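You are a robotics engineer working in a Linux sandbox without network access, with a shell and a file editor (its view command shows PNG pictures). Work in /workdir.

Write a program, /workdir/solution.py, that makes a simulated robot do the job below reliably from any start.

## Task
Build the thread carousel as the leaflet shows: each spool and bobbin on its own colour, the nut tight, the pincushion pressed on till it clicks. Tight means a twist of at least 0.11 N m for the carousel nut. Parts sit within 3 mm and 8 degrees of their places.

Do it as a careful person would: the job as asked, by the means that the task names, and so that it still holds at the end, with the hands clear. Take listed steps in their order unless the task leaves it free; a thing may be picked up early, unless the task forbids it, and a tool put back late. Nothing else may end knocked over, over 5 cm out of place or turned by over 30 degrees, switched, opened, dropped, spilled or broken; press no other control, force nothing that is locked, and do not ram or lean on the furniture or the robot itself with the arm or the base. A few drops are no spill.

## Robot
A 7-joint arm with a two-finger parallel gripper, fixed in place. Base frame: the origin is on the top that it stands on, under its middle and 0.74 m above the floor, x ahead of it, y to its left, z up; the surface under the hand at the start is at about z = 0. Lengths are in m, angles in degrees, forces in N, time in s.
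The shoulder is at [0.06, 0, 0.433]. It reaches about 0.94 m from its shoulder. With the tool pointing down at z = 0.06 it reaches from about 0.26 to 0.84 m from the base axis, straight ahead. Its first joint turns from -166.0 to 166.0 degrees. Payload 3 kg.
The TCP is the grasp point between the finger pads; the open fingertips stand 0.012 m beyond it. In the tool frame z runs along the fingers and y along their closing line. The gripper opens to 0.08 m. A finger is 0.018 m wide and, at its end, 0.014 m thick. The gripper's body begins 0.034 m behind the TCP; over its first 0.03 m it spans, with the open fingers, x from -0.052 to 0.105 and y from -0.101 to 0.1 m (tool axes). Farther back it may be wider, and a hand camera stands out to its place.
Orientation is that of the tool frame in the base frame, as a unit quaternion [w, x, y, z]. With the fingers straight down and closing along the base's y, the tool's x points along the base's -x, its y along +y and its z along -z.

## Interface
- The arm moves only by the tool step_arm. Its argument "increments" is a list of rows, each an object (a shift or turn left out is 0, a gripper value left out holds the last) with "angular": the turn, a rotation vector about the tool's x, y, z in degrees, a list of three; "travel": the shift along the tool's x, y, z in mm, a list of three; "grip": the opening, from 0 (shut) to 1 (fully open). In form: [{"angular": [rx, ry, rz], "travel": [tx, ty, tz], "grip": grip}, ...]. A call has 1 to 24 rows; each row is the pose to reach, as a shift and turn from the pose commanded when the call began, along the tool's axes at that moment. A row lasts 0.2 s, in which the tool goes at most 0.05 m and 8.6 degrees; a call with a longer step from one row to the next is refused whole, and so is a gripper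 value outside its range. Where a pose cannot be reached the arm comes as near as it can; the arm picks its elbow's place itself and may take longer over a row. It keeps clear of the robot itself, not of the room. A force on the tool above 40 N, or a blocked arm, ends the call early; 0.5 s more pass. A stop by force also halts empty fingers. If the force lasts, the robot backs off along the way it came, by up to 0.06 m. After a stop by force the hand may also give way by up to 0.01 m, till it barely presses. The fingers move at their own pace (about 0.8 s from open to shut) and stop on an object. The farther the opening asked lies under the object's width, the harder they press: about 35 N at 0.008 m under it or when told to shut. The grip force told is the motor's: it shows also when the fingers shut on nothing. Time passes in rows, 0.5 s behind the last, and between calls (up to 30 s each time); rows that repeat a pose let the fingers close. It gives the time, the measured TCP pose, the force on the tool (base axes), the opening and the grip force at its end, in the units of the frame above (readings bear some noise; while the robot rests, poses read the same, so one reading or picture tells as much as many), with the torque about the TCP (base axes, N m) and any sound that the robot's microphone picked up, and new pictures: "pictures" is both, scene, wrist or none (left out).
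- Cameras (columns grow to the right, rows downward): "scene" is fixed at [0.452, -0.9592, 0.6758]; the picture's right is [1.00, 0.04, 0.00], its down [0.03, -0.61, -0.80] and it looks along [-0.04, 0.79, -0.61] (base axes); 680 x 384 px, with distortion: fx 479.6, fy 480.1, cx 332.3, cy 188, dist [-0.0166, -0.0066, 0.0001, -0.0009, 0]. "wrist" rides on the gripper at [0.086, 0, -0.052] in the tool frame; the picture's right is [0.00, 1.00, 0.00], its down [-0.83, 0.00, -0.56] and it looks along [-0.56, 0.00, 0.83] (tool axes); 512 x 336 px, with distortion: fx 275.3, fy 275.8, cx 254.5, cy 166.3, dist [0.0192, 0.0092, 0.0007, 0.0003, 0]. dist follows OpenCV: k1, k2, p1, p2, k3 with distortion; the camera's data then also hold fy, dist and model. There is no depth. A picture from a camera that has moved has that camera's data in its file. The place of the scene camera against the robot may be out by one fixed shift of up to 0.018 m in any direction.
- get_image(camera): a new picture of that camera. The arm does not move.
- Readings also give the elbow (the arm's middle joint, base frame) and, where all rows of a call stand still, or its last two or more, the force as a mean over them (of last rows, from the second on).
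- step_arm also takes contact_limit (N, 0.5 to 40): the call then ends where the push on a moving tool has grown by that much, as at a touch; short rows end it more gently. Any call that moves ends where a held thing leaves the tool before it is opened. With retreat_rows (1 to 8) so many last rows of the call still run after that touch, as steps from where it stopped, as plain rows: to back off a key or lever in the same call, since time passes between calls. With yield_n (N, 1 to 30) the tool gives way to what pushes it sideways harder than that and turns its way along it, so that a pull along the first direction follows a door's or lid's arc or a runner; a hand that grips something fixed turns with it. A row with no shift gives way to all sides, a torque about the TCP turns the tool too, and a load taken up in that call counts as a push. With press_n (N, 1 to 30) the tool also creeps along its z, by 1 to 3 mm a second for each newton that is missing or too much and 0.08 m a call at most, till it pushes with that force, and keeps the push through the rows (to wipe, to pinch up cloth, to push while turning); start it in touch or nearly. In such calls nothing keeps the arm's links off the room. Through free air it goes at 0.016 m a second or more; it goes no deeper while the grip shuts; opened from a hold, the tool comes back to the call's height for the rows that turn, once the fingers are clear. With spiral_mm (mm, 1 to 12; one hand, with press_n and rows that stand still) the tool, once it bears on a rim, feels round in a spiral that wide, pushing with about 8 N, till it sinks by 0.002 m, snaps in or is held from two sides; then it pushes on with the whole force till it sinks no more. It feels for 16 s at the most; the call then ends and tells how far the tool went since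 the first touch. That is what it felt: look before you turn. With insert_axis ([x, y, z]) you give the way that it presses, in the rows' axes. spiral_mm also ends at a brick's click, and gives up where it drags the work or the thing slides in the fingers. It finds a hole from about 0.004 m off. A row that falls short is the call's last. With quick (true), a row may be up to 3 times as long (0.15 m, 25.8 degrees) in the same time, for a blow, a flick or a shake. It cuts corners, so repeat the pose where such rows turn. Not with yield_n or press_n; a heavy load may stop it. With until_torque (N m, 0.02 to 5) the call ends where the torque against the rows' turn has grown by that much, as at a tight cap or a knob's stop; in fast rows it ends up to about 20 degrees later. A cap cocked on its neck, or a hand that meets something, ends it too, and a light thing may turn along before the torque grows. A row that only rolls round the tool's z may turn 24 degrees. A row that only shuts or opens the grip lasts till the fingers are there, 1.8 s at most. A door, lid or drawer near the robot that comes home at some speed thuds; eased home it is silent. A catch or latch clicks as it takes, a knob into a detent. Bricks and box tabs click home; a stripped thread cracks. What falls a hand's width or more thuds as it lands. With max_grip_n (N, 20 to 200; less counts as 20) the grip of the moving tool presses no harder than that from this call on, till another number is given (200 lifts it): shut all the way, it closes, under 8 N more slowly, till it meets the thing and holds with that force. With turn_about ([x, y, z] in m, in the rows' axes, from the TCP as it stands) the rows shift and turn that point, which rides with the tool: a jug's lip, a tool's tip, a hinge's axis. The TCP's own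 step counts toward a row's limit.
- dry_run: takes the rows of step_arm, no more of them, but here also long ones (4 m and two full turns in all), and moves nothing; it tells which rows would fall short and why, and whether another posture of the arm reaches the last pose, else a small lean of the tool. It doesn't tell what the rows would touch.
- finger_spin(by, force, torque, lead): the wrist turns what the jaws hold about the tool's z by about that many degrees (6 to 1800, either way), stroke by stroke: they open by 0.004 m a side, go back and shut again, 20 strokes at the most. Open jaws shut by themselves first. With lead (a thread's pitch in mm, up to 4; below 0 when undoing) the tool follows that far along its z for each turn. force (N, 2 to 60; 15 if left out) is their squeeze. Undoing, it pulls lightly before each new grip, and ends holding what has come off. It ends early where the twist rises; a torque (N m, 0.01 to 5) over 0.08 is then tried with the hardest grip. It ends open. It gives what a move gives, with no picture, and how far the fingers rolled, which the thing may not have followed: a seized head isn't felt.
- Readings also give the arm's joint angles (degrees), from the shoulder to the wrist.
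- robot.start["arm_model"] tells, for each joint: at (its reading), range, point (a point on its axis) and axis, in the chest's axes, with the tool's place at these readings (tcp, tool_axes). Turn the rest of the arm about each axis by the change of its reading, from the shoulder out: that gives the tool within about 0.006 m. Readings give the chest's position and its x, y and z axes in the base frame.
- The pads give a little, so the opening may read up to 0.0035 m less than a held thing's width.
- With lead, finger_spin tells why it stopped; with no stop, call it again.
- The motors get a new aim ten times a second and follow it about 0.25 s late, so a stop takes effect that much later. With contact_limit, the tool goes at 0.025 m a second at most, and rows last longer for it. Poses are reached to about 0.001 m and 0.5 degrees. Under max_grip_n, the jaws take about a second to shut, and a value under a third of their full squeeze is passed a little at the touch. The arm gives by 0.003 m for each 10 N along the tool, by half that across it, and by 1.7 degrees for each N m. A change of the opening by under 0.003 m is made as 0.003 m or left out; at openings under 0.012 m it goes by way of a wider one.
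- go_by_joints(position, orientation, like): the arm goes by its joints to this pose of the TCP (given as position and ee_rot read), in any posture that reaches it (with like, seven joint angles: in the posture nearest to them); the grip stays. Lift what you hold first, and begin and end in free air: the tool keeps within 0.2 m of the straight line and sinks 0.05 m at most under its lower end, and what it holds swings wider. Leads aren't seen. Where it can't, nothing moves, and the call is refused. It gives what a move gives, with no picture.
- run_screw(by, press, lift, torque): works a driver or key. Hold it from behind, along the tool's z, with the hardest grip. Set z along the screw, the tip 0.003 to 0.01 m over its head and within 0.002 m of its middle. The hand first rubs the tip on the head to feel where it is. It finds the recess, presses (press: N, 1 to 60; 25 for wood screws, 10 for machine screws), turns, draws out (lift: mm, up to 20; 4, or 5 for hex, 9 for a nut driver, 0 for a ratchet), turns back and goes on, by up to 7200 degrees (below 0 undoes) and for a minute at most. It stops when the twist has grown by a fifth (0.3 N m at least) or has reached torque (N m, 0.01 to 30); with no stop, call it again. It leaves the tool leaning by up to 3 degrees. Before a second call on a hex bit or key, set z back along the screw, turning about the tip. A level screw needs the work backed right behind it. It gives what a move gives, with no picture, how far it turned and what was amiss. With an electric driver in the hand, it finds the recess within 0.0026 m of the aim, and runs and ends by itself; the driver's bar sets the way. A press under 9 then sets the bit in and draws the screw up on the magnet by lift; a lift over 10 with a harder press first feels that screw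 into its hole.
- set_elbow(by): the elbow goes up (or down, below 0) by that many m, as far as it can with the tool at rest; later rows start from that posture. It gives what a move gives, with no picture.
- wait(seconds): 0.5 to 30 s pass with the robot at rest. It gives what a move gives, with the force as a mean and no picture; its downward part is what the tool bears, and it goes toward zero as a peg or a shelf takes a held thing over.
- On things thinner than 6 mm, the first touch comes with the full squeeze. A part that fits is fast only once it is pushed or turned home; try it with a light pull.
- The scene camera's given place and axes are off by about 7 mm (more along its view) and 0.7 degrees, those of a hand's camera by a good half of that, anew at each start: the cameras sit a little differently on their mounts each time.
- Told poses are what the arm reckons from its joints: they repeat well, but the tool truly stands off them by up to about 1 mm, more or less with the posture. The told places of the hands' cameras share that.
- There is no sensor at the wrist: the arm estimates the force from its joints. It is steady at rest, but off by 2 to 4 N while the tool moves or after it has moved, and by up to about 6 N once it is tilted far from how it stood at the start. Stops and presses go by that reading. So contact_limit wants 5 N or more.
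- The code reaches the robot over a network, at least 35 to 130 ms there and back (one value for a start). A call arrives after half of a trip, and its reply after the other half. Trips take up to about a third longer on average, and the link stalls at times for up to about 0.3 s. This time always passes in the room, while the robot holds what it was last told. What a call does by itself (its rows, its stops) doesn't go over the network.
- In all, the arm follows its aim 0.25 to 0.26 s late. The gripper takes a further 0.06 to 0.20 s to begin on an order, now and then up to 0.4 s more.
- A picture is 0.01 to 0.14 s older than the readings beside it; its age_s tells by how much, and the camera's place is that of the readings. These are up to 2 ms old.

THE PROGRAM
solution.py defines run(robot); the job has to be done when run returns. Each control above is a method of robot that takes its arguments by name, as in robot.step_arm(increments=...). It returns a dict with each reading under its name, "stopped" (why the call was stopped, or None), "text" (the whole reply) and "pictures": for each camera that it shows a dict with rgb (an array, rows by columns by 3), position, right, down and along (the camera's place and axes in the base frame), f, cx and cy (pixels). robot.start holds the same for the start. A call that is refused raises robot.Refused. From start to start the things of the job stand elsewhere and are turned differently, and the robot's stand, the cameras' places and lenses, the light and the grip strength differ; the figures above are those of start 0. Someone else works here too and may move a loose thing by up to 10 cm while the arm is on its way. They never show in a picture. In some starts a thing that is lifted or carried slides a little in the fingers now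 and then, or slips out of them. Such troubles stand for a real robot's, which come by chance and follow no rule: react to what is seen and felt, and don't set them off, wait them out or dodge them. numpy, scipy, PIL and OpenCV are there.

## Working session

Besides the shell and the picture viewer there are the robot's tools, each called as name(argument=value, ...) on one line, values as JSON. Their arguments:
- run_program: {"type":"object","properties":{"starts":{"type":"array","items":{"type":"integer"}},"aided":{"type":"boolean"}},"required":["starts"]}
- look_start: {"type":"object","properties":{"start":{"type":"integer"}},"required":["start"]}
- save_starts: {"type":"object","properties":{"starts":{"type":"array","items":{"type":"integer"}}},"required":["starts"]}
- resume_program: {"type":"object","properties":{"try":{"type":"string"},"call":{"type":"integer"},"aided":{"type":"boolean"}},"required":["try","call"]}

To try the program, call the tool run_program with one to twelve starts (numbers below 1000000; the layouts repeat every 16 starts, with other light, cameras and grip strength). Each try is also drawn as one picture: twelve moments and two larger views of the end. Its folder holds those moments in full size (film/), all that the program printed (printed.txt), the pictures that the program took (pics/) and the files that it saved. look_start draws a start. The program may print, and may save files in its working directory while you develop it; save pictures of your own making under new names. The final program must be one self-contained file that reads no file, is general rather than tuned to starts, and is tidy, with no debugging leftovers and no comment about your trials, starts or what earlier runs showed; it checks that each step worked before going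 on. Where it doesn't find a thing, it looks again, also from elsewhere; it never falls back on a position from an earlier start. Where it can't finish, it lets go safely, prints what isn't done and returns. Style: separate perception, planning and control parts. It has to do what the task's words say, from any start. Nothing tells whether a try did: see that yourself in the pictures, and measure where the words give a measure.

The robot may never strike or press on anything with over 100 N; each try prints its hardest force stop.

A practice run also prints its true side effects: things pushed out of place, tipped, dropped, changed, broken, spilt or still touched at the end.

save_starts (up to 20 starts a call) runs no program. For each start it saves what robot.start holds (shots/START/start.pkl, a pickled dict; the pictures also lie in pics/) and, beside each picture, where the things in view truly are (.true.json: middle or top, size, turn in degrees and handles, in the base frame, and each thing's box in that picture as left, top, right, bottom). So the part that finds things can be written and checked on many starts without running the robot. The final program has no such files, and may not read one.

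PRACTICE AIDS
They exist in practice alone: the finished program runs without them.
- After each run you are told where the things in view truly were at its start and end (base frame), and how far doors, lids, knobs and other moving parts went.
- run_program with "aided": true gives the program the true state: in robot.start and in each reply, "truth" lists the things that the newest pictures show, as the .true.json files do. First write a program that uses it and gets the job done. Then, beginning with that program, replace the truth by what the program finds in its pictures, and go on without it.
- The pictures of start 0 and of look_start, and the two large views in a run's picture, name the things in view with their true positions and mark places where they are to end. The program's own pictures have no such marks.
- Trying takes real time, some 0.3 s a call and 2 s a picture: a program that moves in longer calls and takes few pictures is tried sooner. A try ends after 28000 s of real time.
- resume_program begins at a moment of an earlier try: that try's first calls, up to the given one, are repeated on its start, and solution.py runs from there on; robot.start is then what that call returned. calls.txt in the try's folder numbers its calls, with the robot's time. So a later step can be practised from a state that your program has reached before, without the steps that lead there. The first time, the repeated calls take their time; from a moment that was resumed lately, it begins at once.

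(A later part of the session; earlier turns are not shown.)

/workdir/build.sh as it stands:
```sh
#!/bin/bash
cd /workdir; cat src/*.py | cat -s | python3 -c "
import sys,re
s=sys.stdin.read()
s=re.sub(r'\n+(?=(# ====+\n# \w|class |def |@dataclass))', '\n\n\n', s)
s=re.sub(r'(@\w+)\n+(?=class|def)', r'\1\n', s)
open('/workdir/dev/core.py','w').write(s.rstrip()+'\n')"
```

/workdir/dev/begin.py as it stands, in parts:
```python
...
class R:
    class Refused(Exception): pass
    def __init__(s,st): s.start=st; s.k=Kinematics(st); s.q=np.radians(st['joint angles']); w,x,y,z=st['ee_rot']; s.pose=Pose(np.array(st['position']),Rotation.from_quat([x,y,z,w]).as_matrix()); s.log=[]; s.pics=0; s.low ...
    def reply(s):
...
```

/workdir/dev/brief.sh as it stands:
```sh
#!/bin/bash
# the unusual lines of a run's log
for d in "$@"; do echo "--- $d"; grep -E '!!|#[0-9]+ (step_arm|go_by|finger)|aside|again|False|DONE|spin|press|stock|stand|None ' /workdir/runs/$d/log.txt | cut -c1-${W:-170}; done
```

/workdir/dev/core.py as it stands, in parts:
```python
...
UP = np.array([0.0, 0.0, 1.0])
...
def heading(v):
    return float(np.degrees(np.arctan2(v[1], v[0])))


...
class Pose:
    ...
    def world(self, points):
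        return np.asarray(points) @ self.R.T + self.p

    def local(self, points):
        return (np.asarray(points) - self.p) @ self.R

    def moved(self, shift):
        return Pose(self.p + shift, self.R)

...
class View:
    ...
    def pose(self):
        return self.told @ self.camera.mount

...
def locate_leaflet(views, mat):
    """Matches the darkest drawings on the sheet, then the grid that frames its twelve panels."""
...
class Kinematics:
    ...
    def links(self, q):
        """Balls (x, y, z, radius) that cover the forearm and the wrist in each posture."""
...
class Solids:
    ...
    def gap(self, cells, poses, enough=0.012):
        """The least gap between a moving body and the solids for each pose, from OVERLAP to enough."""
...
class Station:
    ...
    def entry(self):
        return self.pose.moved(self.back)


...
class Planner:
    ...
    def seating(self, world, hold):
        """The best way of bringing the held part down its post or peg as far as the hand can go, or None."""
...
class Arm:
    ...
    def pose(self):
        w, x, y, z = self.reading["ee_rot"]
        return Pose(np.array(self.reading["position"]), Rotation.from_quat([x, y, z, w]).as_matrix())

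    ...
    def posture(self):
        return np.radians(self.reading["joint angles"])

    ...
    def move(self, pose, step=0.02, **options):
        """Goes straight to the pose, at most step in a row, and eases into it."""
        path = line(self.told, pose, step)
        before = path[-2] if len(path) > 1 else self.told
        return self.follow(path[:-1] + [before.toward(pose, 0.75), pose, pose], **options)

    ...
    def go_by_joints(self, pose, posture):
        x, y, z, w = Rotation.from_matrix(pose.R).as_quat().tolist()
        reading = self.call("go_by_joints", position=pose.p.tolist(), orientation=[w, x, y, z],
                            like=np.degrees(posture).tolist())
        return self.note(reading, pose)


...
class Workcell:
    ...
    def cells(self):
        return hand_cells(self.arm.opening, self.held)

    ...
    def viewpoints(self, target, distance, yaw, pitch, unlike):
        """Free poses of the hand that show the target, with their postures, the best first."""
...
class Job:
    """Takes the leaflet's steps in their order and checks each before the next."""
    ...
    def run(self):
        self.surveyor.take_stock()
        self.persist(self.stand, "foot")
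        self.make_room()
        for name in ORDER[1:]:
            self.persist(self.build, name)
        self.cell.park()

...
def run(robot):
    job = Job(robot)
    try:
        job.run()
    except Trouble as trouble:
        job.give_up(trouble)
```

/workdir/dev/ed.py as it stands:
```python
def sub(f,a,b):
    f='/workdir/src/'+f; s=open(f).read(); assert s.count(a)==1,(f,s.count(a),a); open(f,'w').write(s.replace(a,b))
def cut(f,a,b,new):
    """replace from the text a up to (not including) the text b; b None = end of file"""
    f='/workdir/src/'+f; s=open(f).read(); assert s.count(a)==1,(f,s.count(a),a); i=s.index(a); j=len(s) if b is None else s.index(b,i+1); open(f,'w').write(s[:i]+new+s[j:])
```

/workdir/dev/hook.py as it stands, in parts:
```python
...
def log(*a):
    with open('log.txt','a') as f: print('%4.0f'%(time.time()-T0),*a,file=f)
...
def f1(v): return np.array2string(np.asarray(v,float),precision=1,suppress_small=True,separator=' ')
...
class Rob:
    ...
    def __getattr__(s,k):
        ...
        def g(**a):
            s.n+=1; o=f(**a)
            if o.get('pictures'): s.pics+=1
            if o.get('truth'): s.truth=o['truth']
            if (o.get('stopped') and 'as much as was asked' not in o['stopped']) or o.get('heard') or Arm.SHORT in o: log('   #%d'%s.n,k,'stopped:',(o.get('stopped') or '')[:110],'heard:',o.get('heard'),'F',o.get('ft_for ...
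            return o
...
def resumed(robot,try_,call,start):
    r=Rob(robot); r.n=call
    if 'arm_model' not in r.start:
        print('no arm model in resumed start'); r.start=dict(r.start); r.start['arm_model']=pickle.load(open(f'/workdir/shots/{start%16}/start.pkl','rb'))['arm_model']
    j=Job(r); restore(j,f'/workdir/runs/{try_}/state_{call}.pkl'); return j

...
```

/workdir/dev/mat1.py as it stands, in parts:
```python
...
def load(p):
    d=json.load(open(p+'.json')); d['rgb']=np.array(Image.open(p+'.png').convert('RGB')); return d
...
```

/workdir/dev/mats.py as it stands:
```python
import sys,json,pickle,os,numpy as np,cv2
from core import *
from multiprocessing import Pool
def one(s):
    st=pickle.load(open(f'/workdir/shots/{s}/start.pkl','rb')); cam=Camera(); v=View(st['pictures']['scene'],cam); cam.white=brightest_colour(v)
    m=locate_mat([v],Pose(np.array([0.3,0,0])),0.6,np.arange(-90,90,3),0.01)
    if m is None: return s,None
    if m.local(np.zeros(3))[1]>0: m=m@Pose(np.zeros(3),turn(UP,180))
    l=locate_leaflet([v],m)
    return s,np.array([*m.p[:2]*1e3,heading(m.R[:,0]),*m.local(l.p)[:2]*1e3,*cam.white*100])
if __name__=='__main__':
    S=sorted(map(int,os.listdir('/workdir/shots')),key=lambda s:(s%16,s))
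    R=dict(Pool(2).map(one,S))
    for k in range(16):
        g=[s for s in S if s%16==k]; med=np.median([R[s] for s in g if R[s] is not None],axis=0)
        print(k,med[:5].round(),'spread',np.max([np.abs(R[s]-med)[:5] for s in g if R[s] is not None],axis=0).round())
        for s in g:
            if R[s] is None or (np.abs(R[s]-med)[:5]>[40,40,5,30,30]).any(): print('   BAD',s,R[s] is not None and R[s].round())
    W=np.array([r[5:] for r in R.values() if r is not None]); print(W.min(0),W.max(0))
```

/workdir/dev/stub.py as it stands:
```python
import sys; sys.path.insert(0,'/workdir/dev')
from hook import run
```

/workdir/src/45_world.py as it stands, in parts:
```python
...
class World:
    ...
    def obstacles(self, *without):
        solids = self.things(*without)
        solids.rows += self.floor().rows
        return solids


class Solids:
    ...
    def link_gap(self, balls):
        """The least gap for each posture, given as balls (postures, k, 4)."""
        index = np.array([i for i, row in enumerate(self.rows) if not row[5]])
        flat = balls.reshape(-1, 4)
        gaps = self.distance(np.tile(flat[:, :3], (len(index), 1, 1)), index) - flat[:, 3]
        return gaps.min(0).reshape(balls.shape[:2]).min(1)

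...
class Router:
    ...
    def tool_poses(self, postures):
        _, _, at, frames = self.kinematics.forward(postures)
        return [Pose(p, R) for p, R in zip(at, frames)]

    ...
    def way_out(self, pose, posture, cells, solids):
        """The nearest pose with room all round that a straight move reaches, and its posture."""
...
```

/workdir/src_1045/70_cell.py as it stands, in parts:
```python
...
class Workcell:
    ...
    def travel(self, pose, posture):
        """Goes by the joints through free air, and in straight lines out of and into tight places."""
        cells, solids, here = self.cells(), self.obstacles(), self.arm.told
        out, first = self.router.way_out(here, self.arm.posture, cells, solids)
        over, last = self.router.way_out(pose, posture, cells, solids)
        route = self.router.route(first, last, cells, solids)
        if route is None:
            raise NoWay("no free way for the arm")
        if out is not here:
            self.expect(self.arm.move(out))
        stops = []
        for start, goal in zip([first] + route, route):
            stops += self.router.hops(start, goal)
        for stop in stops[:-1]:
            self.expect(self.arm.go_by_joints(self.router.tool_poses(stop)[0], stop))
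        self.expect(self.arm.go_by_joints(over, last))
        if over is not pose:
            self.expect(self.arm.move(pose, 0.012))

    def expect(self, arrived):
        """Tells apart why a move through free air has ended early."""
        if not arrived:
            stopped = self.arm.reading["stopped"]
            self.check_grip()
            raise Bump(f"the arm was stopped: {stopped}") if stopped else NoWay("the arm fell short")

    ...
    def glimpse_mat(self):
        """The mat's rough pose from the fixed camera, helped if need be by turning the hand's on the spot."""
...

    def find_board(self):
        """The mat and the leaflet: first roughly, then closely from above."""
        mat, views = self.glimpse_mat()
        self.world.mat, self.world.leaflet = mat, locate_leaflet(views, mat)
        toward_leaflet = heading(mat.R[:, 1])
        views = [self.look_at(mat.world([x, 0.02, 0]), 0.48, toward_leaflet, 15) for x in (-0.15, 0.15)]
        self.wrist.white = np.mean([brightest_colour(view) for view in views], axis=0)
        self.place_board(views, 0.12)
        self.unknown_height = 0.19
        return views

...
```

```bash
cd /workdir; cat runs/031_start2004/log.txt; W=150 dev/brief.sh 031_start2007 031_start2000 031_start2001 031_start2002 031_start2003 | grep -vE ' spin | press|finger_spin'
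```

```text
  12 !! Stopped: no place to look from.
  54 !! Not done: foot, first ring, large tier, red spool, orange spool, yellow spool, green spool, blue spool, purple spool, second ring, small tier, red bobbin, yellow bobbin, green bobbin, blue bobbin, dish, nut, pincushion
--- 031_start2007
  79 stock #29 mount [ 1.2 -2.6 -4.9]
  79 == stand #29
 129    #58 step_arm stopped:  heard: thud F [-1.1, 0.7, 0.2] 
 147    #77 step_arm stopped: stopped in row 5: the held thing left the tool; the commanded pose is now the measured one heard: None F [-1.6, -0.3, 0.
 147 !! large tier: the large tier slipped out of the fingers
 235    #147 step_arm stopped: stopped in row 6: the held thing left the tool; the commanded pose is now the measured one heard: None F [-1.2, 0.3, 0.
 235 !! orange spool: the orange spool slipped out of the fingers
 609    #473 step_arm stopped: stopped in row 6: the held thing left the tool; the commanded pose is now the measured one heard: None F [-0.2, 0.6, 0.
 609 !! dish: the dish slipped out of the fingers
1040    #566 step_arm stopped:  heard: snap F [-8.2, -3.8, 18.7] 
1051 DONE #571 t 1220.6
--- 031_start2000
  83 stock #30 mount [ 1.6 -6.4 -3.5]
  83 == stand #30
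  91 == aside second ring #34
 143    #79 step_arm stopped:  heard: thud F [-1.4, -1.4, -1.3] 
 162    #100 go_by_joints stopped: the held thing left the tool; the commanded pose is now the measured one heard: None F [-0.7, -0.5, -1.1] 
 162 !! large tier: the large tier slipped out of the fingers
 239  confirm None None #174
 239 !! orange spool: the orange spool has moved
 956 == aside pincushion #556
1023    #596 step_arm stopped:  heard: snap F [-8.1, 0.0, 18.2] 
1032 DONE #601 t 1293.3
--- 031_start2001
  89 stock #28 mount [-0.7  2.6 -2.1]
  89 == stand #28
 109 == aside nut #32
 141 == aside pincushion #54
 193    #99 step_arm stopped:  heard: thud F [0.1, -0.1, 0.6] 
 308 !! yellow spool: go_by_joints was refused: it found no way there; nothing moved
 329 !! yellow spool: go_by_joints was refused: it found no way there; nothing moved
 331 !! yellow spool: there is no place for the yellow spool
 333 !! yellow spool: there is no place for the yellow spool
 385  find again second ring #272
 388  found again second ring [354.1  20.1   9.8]
1104    #616 step_arm stopped:  heard: snap F [-6.0, -5.3, 18.9] 
1113 DONE #621 t 1376.7
--- 031_start2002
  77 stock #31 mount [ 1.5 -0.2  5.1]
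  77 == stand #31
  92 == aside second ring #35
 106 == aside red bobbin #39
 131 == aside second ring #59
 142    #71 step_arm stopped: stopped in row 5: the held thing left the tool; the commanded pose is now the measured one heard: None F [0.0, 0.0, 0.0]
 143 !! second ring: the second ring slipped out of the fingers
 143 == aside second ring #72
 176 !! first ring: go_by_joints was refused: it found no way there; nothing moved
 405    #324 step_arm stopped: stopped in row 5: the held thing left the tool; the commanded pose is now the measured one heard: None F [-0.7, 0.1, -1
 405 !! purple spool: the purple spool slipped out of the fingers
 645 == aside nut #564
 678 == aside nut #585
1063    #651 go_by_joints stopped: the held thing left the tool; the commanded pose is now the measured one heard: thud F [0.3, -0.2, 0.8] 
1063 !! pincushion: the pincushion slipped out of the fingers
1072 == aside pincushion #660
1145    #700 step_arm stopped:  heard: snap F [-6.8, 2.4, 18.2] 
1155 DONE #705 t 1466.3
--- 031_start2003
  88 stock #29 mount [ 0.  -2.1  5.7]
  88 == stand #29
 129    #58 step_arm stopped:  heard: thud F [-0.7, -0.6, -0.2] 
 512 !! blue bobbin: go_by_joints was refused: it found no way there; nothing moved
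 926 == aside pincushion #527
 986    #567 step_arm stopped:  heard: snap F [-5.6, 2.9, 20.2] 
 995 DONE #572 t 1229.2
```

save_starts(starts=[2004])

```text
shots/2004: start.pkl, pics/000_scene.true.json, pics/000_wrist.true.json
```

View /workdir/shots/2004/pics/000_scene.png

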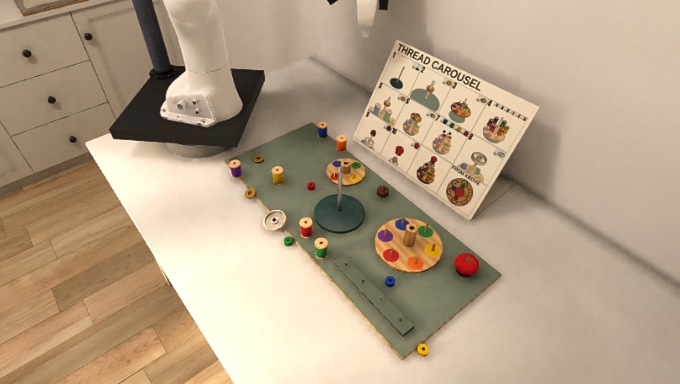

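```bash
cd /workdir/dev; export OMP_NUM_THREADS=1 OPENBLAS_NUM_THREADS=1; python3 - <<'EOF'
from begin import *
st=pickle.load(open('/workdir/shots/2004/start.pkl','rb')); j=Job(R(st))
try: j.run()
except Exception as e: print(repr(e))
c=j.cell; pose=c.arm.told; m=j.world.mat
print(st['position'],st['joint angles'],m.p,heading(m.R[:,0]),m.local(j.world.leaflet.p),m.local(pose.p), heading(-pose.R[:,0]))
poses=[pose.moved(f*UP) for f in np.arange(0,.18,.01)]
print((1e3*c.obstacles().gap(c.cells(),poses,.015)).round(1))
print(c.router.way_out(pose,c.arm.posture,c.cells(),c.obstacles())[0].p)
print(c.obstacles().link_gap(c.kinematics.links(c.arm.posture[None])))
print(np.degrees(c.kinematics.low),np.degrees(c.kinematics.high))
print(len(list(c.viewpoints(m.world([-.15,.02,0]),.48,heading(m.R[:,1]),15,()))))
EOF
```

```text
NoWay('no place to look from')
[0.4639, 0.1424, 0.2976] [17.1, -7.7, 2.4, 149.8, 0.5, 37.9, 19.1] [ 0.44849242 -0.30405592  0.        ] -44.999999999954994 [-0.00066667  0.21733333  0.002     ] [-0.3047972   0.32658681  0.2976    ] -0.11459152082900123
[-4. -4. -4. -4. -4. -4. -4. -4. -4. -4. -4. -4. -4. -4. -4. -4. -4. -4.]
[0.4639 0.1424 0.2976]
[0.02120924]
[-156.  -94. -156.   10. -156.  -28. -201.] [156.  94. 156. 170. 156. 174. 111.]
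29
```

```bash
cd /workdir; grep -n -B6 -A12 'go_by_joints was refused' runs/031_start2001/log.txt | cut -c1-190 | head -50; ls runs/031_start2001 | head -50 | tr '\n' ' '; grep -n -i 'refus' runs/031_start200*/calls.txt | head
```

```text
70- 297  seated True p0.61 e0.77 s3.0 off [-0.5 -0.   0.1] err - #192
71- 297 == yellow spool #192
72- 301  inspect yellow spool [284.4 -13.2  14.4] tilt 90 err -
73- 301  pick psi -45  c1.4(y-91 p45 r0 o42)
74- 304  confirm [-0.3 -0.1 -0. ] - #200
75- 307  thread c0.1(y125 p-45 r0 o36) #204
76: 308 !! yellow spool: go_by_joints was refused: it found no way there; nothing moved
77- 312  in hand [ 2.4 -0.1  5.6] told [0.3 0.1 0. ] d [0. 0. 0.] psi -45.1 y 0.0 p0.95 e0.78 s1.6 o27.4 err - #210
78- 316  let go at [419.3  56.9  22.5] F [0.4, 2.5, -0.6] #211
79- 317 == yellow spool #213
80- 320  inspect yellow spool [418.8  56.8  22.5] tilt 90 err -
81- 320  pick psi -35  c1.1(y-90 p55 r0 o42)
82- 323  confirm [ 0.  -0.2  0.1] - #222
83- 328  thread c0.1(y115 p-35 r-0 o36) #226
84: 329 !! yellow spool: go_by_joints was refused: it found no way there; nothing moved
85- 331 !! yellow spool: there is no place for the yellow spool
86- 333 !! yellow spool: there is no place for the yellow spool
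87- 345  in hand [ 2.6 -0.   6.3] told [-0.1  0.2  0.1] d [0. 0. 0.] psi -34.9 y -0.0 p0.70 e0.63 s1.6 o27.4 err - #238
88- 349  let go at [345.4 285.5  30.5] F [-1.7, 0.9, 0.6] #239
89- 351 == yellow spool #241
90- 355  inspect yellow spool [347.5 286.7  29. ] tilt 0 err -
91- 356  pick psi -0  c0.0(y-39 p0 r0 o42)
92- 358  confirm [ 0.  -0.2  0.2] - #250
93- 363  thread c0.0(y-75 p-0 r0 o36) #254
94- 367  in hand [-0.1 -0.1  5.9] told [-0.  -0.1  0.3] d [0. 0. 0.] psi -0.5 y 0.1 p0.18 e0.74 s1.6 o28.1 err - #259
95- 367  carrier True p0.56 e0.87 s1.5 yaw 139.5 err -
96- 372  in hand [-0.1 -0.1  5.9] told [-0.4  0.3 -0.1] d [0. 0. 0.] psi -0.5 y 0.1 p-0.29 e0.76 s1.6 o28.1 err - #261
calls.txt cases film film.png log.txt pics printed.txt solution.py state_106.pkl state_123.pkl state_137.pkl state_149.pkl state_164.pkl state_176.pkl state_192.pkl state_204.pkl state_213.pkl state_226.pkl state_241.pkl state_254.pkl state_268.pkl state_28.pkl state_285.pkl state_299.pkl state_313.pkl state_32.pkl state_328.pkl state_342.pkl state_358.pkl state_372.pkl state_387.pkl state_399.pkl state_414.pkl state_427.pkl state_441.pkl state_453.pkl state_468.pkl state_480.pkl state_497.pkl state_509.pkl state_527.pkl state_54.pkl state_543.pkl state_557.pkl state_569.pkl state_592.pkl state_605.pkl state_76.pkl state_89.pkl 
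```

```bash
cd /workdir; sed -n 196,240p runs/031_start2001/calls.txt | cut -c1-260
```

```text
196 418.0 s step_arm
197 419.8 s step_arm
198 424.6 s go_by_joints
199 424.7 s dry_run
200 425.5 s step_arm
201 429.6 s step_arm
202 431.0 s step_arm
203 432.9 s step_arm
204 434.1 s step_arm
205 435.7 s step_arm
206 438.1 s go_by_joints
207 439.1 s go_by_joints
208 439.2 s dry_run
209 440.0 s step_arm
210 445.1 s step_arm
211 446.2 s step_arm
212 448.2 s step_arm
213 450.7 s go_by_joints
214 451.5 s step_arm
215 454.6 s go_by_joints
216 455.4 s step_arm
217 457.3 s step_arm
218 459.2 s go_by_joints
219 461.1 s go_by_joints
220 461.1 s dry_run
221 461.9 s step_arm
222 466.1 s step_arm
223 467.3 s step_arm
224 469.1 s step_arm
225 470.3 s step_arm
226 472.0 s step_arm
227 474.0 s step_arm
228 476.0 s step_arm
229 480.8 s go_by_joints
230 483.1 s go_by_joints
231 485.0 s go_by_joints
232 486.8 s go_by_joints
233 486.9 s dry_run
234 487.7 s step_arm
235 492.8 s step_arm
236 494.0 s step_arm
237 496.0 s step_arm
238 497.1 s go_by_joints
239 501.9 s go_by_joints
240 502.7 s step_arm
```

```bash
cd /workdir/dev; cat > /tmp/e3.py <<'EOF'
from ed import *
sub('70_cell.py','''    def find_board(self):
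        """The mat and the leaflet: first roughly, then closely from above."""
        mat, views = self.glimpse_mat()
        self.world.mat, self.world.leaflet = mat, locate_leaflet(views, mat)
''','''    def rise_clear(self):
        """Goes straight up over all that may stand on the board, then away from the wall behind it."""
        here, mat = self.arm.told, self.world.mat
        rise, retreat = 0.34 - here.p[2], mat.local(here.p)[1] - 0.22
        for far, direction in ((rise, UP), (retreat, -mat.R[:, 1])):
            if far > 0:
                self.arm.move(self.arm.told.moved(far * direction))

    def find_board(self):
        """The mat and the leaflet: first roughly, then closely from above."""
        mat, views = self.glimpse_mat()
        self.world.mat, self.world.leaflet = mat, locate_leaflet(views, mat)
        self.rise_clear()
''')
EOF
PYTHONPATH=. python3 /tmp/e3.py; ../build.sh; export OMP_NUM_THREADS=1 OPENBLAS_NUM_THREADS=1; python3 begin.py 2004 2007
python3 - <<'EOF'
s=open('hook.py').read()
s=s.replace("""            s.n+=1; o=f(**a)
""","""            try: o=f(**a)
            except s.Refused:
                if k=='go_by_joints': log('   REFUSED after #%d'%s.n,'from',J[0].cell.arm.reading['joint angles'],J[0].cell.arm.reading['position'],'to',f1(a['like']),np.round(a['position'],3))
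                raise
            s.n+=1
""")
open('hook.py','w').write(s)
EOF
cat > /workdir/solution.py <<'EOF'
import sys; sys.path.insert(0,'/workdir/dev')
import hook
from hook import *
def run(robot):
    j=resumed(robot,'031_start2001',204,2001)
    c=j.cell; st=j.planner.seating(j.world,c.held)
    print('at',c.arm.reading['joint angles'],c.arm.reading['position'],'goal',f1(np.degrees(st.posture)),st.entry.p)
    orig=c.arm.go_by_joints
    def g(pose,posture,depth=0):
        q0=c.arm.posture
        try:
            r=orig(pose,posture); print(' '*depth,'ok',f1(np.degrees(q0)),'->',f1(np.degrees(posture)),c.arm.reading['joint angles']); return r
        except NoWay:
            print(' '*depth,'REFUSED',f1(np.degrees(q0)),'->',f1(np.degrees(posture)))
            at=np.array([t.p for t in c.router.tool_poses(np.linspace(q0,posture,7))]); print((at*1e3).round().tolist())
            if depth>2: raise
            m=(q0+posture)/2
            g(c.router.tool_poses(m)[0],m,depth+1); return g(pose,posture,depth+1)
    c.arm.go_by_joints=g
    c.travel(st.entry,st.posture)
EOF
```

```text
2004 ok step42 step107 j look j look
2007 ok step58 j look j look
```

resume_program(try="031_start2001", call=204)

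```text
start 2001: the program ran to its end; ended at 442 s after 5 calls; force stops 0; side effects: thread spool yellow is still touched; picture: runs/033_start2001/film.png
truly, at the start (base frame, m): carousel foot middle [0.559, 0.161, 0.085], turned 2.0 degrees; bearing ring middle [0.291, 0.155, 0.012], turned 141.0 degrees; bearing ring middle [0.354, 0.02, 0.01], turned 138.0 degrees; large tier middle [0.728, 0.23, 0.039], turned 2.0 degrees; cotton spool middle [0.385, 0.158, 0.029], turned 156.0 degrees; cotton spool middle [0.441, 0.038, 0.029], turned -167.0 degrees; cotton spool middle [0.495, 0.059, 0.029], turned -57.0 degrees; cotton spool middle [0.284, -0.013, 0.014], turned 179.0 degrees; cotton spool middle [0.261, 0.293, 0.029], turned -92.0 degrees; cotton spool middle [0.319, 0.272, 0.029], turned -162.0 degrees; small tier middle [0.452, 0.263, 0.026], turned 2.0 degrees; machine bobbin middle [0.803, 0.11, 0.018], turned 178.0 degrees; machine bobbin middle [0.635, 0.057, 0.014], turned -88.0 degrees; machine bobbin middle [0.774, 0.018, 0.01], turned 4.0 degrees; machine bobbin middle [0.734, 0.084, 0.024], turned -79.0 degrees; button dish middle [0.571, 0.281, 0.014], turned 2.0 degrees
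truly, at the end (base frame, m): carousel foot middle [0.559, 0.161, 0.085], turned 2.0 degrees; bearing ring middle [0.354, 0.02, 0.01], turned 138.0 degrees; large tier middle [0.559, 0.161, 0.063], turned -130.0 degrees; cotton spool middle [0.385, 0.158, 0.029], turned 156.0 degrees; cotton spool middle [0.517, 0.196, 0.061], turned 33.0 degrees; cotton spool middle [0.495, 0.059, 0.029], turned -57.0 degrees; cotton spool middle [0.549, 0.107, 0.112], turned 79.0 degrees; cotton spool middle [0.261, 0.293, 0.029], turned -92.0 degrees; cotton spool middle [0.507, 0.143, 0.061], turned 107.0 degrees; small tier middle [0.452, 0.263, 0.026], turned 2.0 degrees; machine bobbin middle [0.803, 0.11, 0.018], turned 178.0 degrees; machine bobbin middle [0.635, 0.057, 0.014], turned -88.0 degrees; machine bobbin middle [0.774, 0.018, 0.01], turned 4.0 degrees; machine bobbin middle [0.734, 0.084, 0.024], turned -79.0 degrees; button dish middle [0.571, 0.281, 0.014], turned 2.0 degrees; carousel nut middle [0.356, 0.215, 0.023], turned 173.0 degrees
at [-40.2, 32.3, 13.7, 157.6, 69.8, 34.5, -8.6] [0.2839, -0.0192, 0.06] goal [  -7.6   39.6    8.9  114.4   35.6   60.2 -151.5] [0.55053244 0.10444238 0.11803805]
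 REFUSED [-40.2  32.3  13.7 157.6  69.8  34.5  -8.6] -> [  -8.    31.5    9.   117.1   35.1   64.9 -148.7]
[[284.0, -19.0, 60.0], [344.0, -14.0, 68.0], [399.0, -1.0, 81.0], [447.0, 19.0, 100.0], [488.0, 45.0, 123.0], [523.0, 73.0, 149.0], [550.0, 104.0, 178.0]]
  ok [-40.2  32.3  13.7 157.6  69.8  34.5  -8.6] -> [-24.1  31.9  11.3 137.4  52.5  49.7 -78.7] [-24.4, 32.0, 11.6, 137.4, 52.5, 49.7, -78.5]
  ok [-24.4  32.   11.6 137.4  52.5  49.7 -78.5] -> [  -8.    31.5    9.   117.1   35.1   64.9 -148.7] [-7.9, 31.5, 8.8, 117.0, 35.0, 65.1, -148.4]
 ok [  -7.9   31.5    8.8  117.    35.    65.1 -148.4] -> [  -7.7   38.2    8.9  114.9   35.6   60.9 -151.1] [-8.0, 38.2, 9.2, 114.9, 35.4, 60.8, -150.8]
```

```bash
cd /workdir/dev; cat > /tmp/e4.py <<'EOF'
from ed import *
sub('70_cell.py','''            self.expect(self.arm.go_by_joints(self.router.tool_poses(stop)[0], stop))
        self.expect(self.arm.go_by_joints(over, last))
        if over is not pose:
            self.expect(self.arm.move(pose, 0.012))
''','''            self.hop(self.router.tool_poses(stop)[0], stop)
        self.hop(over, last)
        if over is not pose:
            self.expect(self.arm.move(pose, 0.012))

    def hop(self, pose, posture, splits=2):
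        """One move by the joints or, where the robot refuses that, its two halves."""
        try:
            arrived = self.arm.go_by_joints(pose, posture)
        except NoWay:
            if not splits:
                raise
            middle = (self.arm.posture + posture) / 2
            self.hop(self.router.tool_poses(middle)[0], middle, splits - 1)
            self.hop(pose, posture, splits - 1)
        else:
            self.expect(arrived)
''')
EOF
PYTHONPATH=. python3 /tmp/e4.py; ../build.sh; cd ..; grep -B5 -A8 'has moved' runs/031_start2000/log.txt | cut -c1-170; grep -A14 -B4 'large tier slipped' runs/031_start2000/log.txt | cut -c1-170;  grep -A14 -B6 'pincushion slipped' runs/031_start2002/log.txt | cut -c1-170
```

```text
 230  seated True p0.68 e0.86 s3.1 off [0.2 0.1 0.3] err - #163
 230 == orange spool #163
 234  inspect orange spool [ 530.4 -104.3   29.1] tilt 0 err -
 235  pick psi -10  c0.3(y-106 p-10 r0 o42)
 239  confirm None None #174
 239 !! orange spool: the orange spool has moved
 239 == orange spool #174
 247  inspect orange spool [490.3 -30.8  29.1] tilt 0 err -
 248  pick psi 0  c0.0(y103 p0 r0 o42)
 251  confirm [-0.2  0.1  0.1] - #189
 257  thread c0.2(y177 p-1 r0 o36) #193
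 262  in hand [0.2 0.4 5.3] told [-0.3 -0.1 -0.3] d [0. 0. 0.] psi -0.6 y 0.0 p0.90 e0.84 s1.3 o27.6 err - #198
 262  carrier True p0.81 e0.88 s1.6 yaw 95.1 err -
 265  in hand [0.2 0.4 5.3] told [-0.2 -0.  -0.3] d [0. 0. 0.] psi -0.6 y 0.0 p0.90 e0.82 s1.3 o27.6 err - #200
 151  inspect large tier [ 638.4 -263.9   39.1] tilt 0 err -
 153  pick psi -0  c0.0(y95 p0 r0 o38)
 154  confirm [0.  0.1 0.1] - #95
 162    #100 go_by_joints stopped: the held thing left the tool; the commanded pose is now the measured one heard: None F [-0.7, -0.5, -1.1] 
 162 !! large tier: the large tier slipped out of the fingers
 162 == large tier #101
 171  inspect large tier [ 649.4 -226.9   39. ] tilt 0 err -
 172  pick psi -0  c0.0(y138 p0 r0 o38)
 175  confirm [-0.3 -0.3  0.2] - #113
 184  thread c1.0(y13 p0 r0 o32) #121
 188  in hand [-0.2  0.3 24.5] told [0.2 0.  0.1] d [0. 0. 0.] psi 0.2 y 0.1 p0.74 e0.86 s1.8 o25.5 err - #125
 188  carrier True p0.52 e0.81 s0.1 yaw 15.6 err -
 192  in hand [-0.2  0.3 24.5] told [ 0.2 -0.  -0.1] d [0. 0. 0.] psi 0.2 y 0.1 p0.73 e0.86 s1.8 o25.5 err - #127
 192  carrier True p0.19 e0.79 s0.1 yaw 15.8 err -
 197  lower (0, 0) end 48.0 got 47.9 rise 130.0  #129
 197  let go at [ 472.1 -190.   110.8] F [-1.1, -1.7, -2.7] #129
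 201  carrier True p0.00 e0.64 s0.0 yaw 15.0 err -
 201  seated True p0.79 e0.92 s5.0 off [ 0.7 -0.1  0.4] err - #135
 201 == red spool #135
1044 == pincushion #638
1049  inspect pincushion [ 694.5 -431.6   28.1] tilt 0 err -
1049  pick psi -0  c0.1(y-120 p0 r0 o63)
1052  confirm [-0.1  0.3  0. ] - #646
1060  thread c0.0(y160 p-0 r-0 o57) #650
1063    #651 go_by_joints stopped: the held thing left the tool; the commanded pose is now the measured one heard: thud F [0.3, -0.2, 0.8] 
1063 !! pincushion: the pincushion slipped out of the fingers
1063 == pincushion #652
1071  inspect pincushion [ 653.7 -330.3   32.1] tilt 74 err -
1072 == aside pincushion #660
1072  pick psi 54  c0.8(y-76 p-20 r0 o63)
1075  confirm [-0.   0.1 -0.2] - #664
1090  in hand [-2.3 -0.3  5.5] told [ 0.1 -0.3 -0.2] d [ 0.4 -0.1 -0.3] psi 53.6 y -0.0 p0.87 e0.57 s1.3 o49.3 err - #673
1094  let go at [ 609.1 -309.4   29.6] F [2.6, -0.1, 2.7] #674
1098 == pincushion #676
1101  inspect pincushion [ 609.7 -308.2   28.2] tilt 0 err -
1102  pick psi -0  c0.0(y-122 p0 r0 o63)
1104  confirm [ 0.1  0.3 -0. ] - #684
1111  thread c0.0(y-19 p0 r0 o57) #688
1116  in hand [0.7 0.  7.6] told [0.3 0.  0.2] d [0. 0. 0.] psi 0.4 y 0.0 p0.95 e0.59 s1.4 o49.0 err - #693
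1116  carrier True p0.00 e0.00 s0.0 yaw -0.5 err -
```

save_starts(starts=[3000,3001,3002,3003,3004,3005,3006,3007,3008,3009,3010,3011,3012,3013,3014,3015,3016,3017,3018,3019])

```text
shots/3000: start.pkl, pics/000_scene.true.json, pics/000_wrist.true.json
shots/3001: start.pkl, pics/000_scene.true.json, pics/000_wrist.true.json
shots/3002: start.pkl, pics/000_scene.true.json, pics/000_wrist.true.json
shots/3003: start.pkl, pics/000_scene.true.json, pics/000_wrist.true.json
shots/3004: start.pkl, pics/000_scene.true.json, pics/000_wrist.true.json
shots/3005: start.pkl, pics/000_scene.true.json, pics/000_wrist.true.json
shots/3006: start.pkl, pics/000_scene.true.json, pics/000_wrist.true.json
shots/3007: start.pkl, pics/000_scene.true.json, pics/000_wrist.true.json
shots/3008: start.pkl, pics/000_scene.true.json, pics/000_wrist.true.json
shots/3009: start.pkl, pics/000_scene.true.json, pics/000_wrist.true.json
shots/3010: start.pkl, pics/000_scene.true.json, pics/000_wrist.true.json
shots/3011: start.pkl, pics/000_scene.true.json, pics/000_wrist.true.json
shots/3012: start.pkl, pics/000_scene.true.json, pics/000_wrist.true.json
shots/3013: start.pkl, pics/000_scene.true.json, pics/000_wrist.true.json
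shots/3014: start.pkl, pics/000_scene.true.json, pics/000_wrist.true.json
shots/3015: start.pkl, pics/000_scene.true.json, pics/000_wrist.true.json
shots/3016: start.pkl, pics/000_scene.true.json, pics/000_wrist.true.json
shots/3017: start.pkl, pics/000_scene.true.json, pics/000_wrist.true.json
shots/3018: start.pkl, pics/000_scene.true.json, pics/000_wrist.true.json
shots/3019: start.pkl, pics/000_scene.true.json, pics/000_wrist.true.json
```

save_starts(starts=[3020,3021,3022,3023,3024,3025,3026,3027,3028,3029,3030,3031,3032,3033,3034,3035,3036,3037,3038,3039])

```text
shots/3020: start.pkl, pics/000_scene.true.json, pics/000_wrist.true.json
shots/3021: start.pkl, pics/000_scene.true.json, pics/000_wrist.true.json
shots/3022: start.pkl, pics/000_scene.true.json, pics/000_wrist.true.json
shots/3023: start.pkl, pics/000_scene.true.json, pics/000_wrist.true.json
shots/3024: start.pkl, pics/000_scene.true.json, pics/000_wrist.true.json
shots/3025: start.pkl, pics/000_scene.true.json, pics/000_wrist.true.json
shots/3026: start.pkl, pics/000_scene.true.json, pics/000_wrist.true.json
shots/3027: start.pkl, pics/000_scene.true.json, pics/000_wrist.true.json
shots/3028: start.pkl, pics/000_scene.true.json, pics/000_wrist.true.json
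shots/3029: start.pkl, pics/000_scene.true.json, pics/000_wrist.true.json
shots/3030: start.pkl, pics/000_scene.true.json, pics/000_wrist.true.json
shots/3031: start.pkl, pics/000_scene.true.json, pics/000_wrist.true.json
shots/3032: start.pkl, pics/000_scene.true.json, pics/000_wrist.true.json
shots/3033: start.pkl, pics/000_scene.true.json, pics/000_wrist.true.json
shots/3034: start.pkl, pics/000_scene.true.json, pics/000_wrist.true.json
shots/3035: start.pkl, pics/000_scene.true.json, pics/000_wrist.true.json
shots/3036: start.pkl, pics/000_scene.true.json, pics/000_wrist.true.json
shots/3037: start.pkl, pics/000_scene.true.json, pics/000_wrist.true.json
shots/3038: start.pkl, pics/000_scene.true.json, pics/000_wrist.true.json
shots/3039: start.pkl, pics/000_scene.true.json, pics/000_wrist.true.json
```

save_starts(starts=[3040,3041,3042,3043,3044,3045,3046,3047,3048,3049,3050,3051,3052,3053,3054,3055,3056,3057,3058,3059])

```text
shots/3040: start.pkl, pics/000_scene.true.json, pics/000_wrist.true.json
shots/3041: start.pkl, pics/000_scene.true.json, pics/000_wrist.true.json
shots/3042: start.pkl, pics/000_scene.true.json, pics/000_wrist.true.json
shots/3043: start.pkl, pics/000_scene.true.json, pics/000_wrist.true.json
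shots/3044: start.pkl, pics/000_scene.true.json, pics/000_wrist.true.json
shots/3045: start.pkl, pics/000_scene.true.json, pics/000_wrist.true.json
shots/3046: start.pkl, pics/000_scene.true.json, pics/000_wrist.true.json
shots/3047: start.pkl, pics/000_scene.true.json, pics/000_wrist.true.json
shots/3048: start.pkl, pics/000_scene.true.json, pics/000_wrist.true.json
shots/3049: start.pkl, pics/000_scene.true.json, pics/000_wrist.true.json
shots/3050: start.pkl, pics/000_scene.true.json, pics/000_wrist.true.json
shots/3051: start.pkl, pics/000_scene.true.json, pics/000_wrist.true.json
shots/3052: start.pkl, pics/000_scene.true.json, pics/000_wrist.true.json
shots/3053: start.pkl, pics/000_scene.true.json, pics/000_wrist.true.json
shots/3054: start.pkl, pics/000_scene.true.json, pics/000_wrist.true.json
shots/3055: start.pkl, pics/000_scene.true.json, pics/000_wrist.true.json
shots/3056: start.pkl, pics/000_scene.true.json, pics/000_wrist.true.json
shots/3057: start.pkl, pics/000_scene.true.json, pics/000_wrist.true.json
shots/3058: start.pkl, pics/000_scene.true.json, pics/000_wrist.true.json
shots/3059: start.pkl, pics/000_scene.true.json, pics/000_wrist.true.json
```

```bash
cd /workdir/dev; export OMP_NUM_THREADS=1 OPENBLAS_NUM_THREADS=1; python3 begin.py > /tmp/begin.txt; grep -c ' ok ' /tmp/begin.txt; grep -v ' ok ' /tmp/begin.txt; awk 'NF>9' /tmp/begin.txt | head -20; python3 mats.py
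```

```text
176
0 [ 484. -166.  -45.  -37.  206.] spread [14. 39.  0. 11.  9.]
1 [550. 184.   3.  42. 182.] spread [31. 36.  3.  9.  6.]
2 [ 477. -163.  -45.  -21.  203.] spread [21. 21.  0. 13.  5.]
3 [ 484. -240.  -45.  -70.  212.] spread [28. 28.  0. 12.  8.]
4 [ 441. -276.  -45.    0.  217.] spread [21. 28.  3.  6. 21.]
5 [515. 225.   0.  62. 203.] spread [15. 25.  0.  7. 10.]
6 [ 455.  280.    0. -100.  188.] spread [25. 60.  0.  9. 22.]
   BAD 3046 [480. 220.   0. -90. 166. 106.  99.  95.]
7 [460. 270.   0.   1. 209.] spread [30. 20.  0. 10.  8.]
8 [530. 260.   0. -47. 206.] spread [30. 40.  0.  8. 10.]
9 [484. 120.   3. -18. 210.] spread [22. 39.  3. 30. 13.]
   BAD 3017 [500. 140.   0. -48. 210. 108.  99.  93.]
10 [460. 270.   0. -15. 187.] spread [40. 30.  0.  9.  7.]
   BAD 10 [500. 260.   0. -21. 187. 107. 100.  93.]
11 [280. 340. -90.  21. 204.] spread [40. 60.  3. 97.  9.]
   BAD 11 [290. 400. -90.  33. 198. 108.  98.  93.]
   BAD 1035 [280. 340. -90. -76. 210. 107. 100.  93.]
12 [470. 270.   0.  -8. 205.] spread [30. 30.  0. 15.  9.]
13 [500. 220.   0.   9. 193.] spread [20. 20.  0.  6.  8.]
14 [480. 290.   0. -55. 194.] spread [50. 10.  0. 47.  8.]
   BAD 1022 [ 530.  300.    0. -102.  194.  111.   99.   90.]
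15 [450. 280.   0. -81. 214.] spread [20. 20.  0.  6. 14.]
[96.16018677 97.68145752 86.36103058] [115.75528717 101.88596344 102.37041473]
```

```bash
cd /workdir; cp dev/stub.py solution.py
```

```text
(no output)
```

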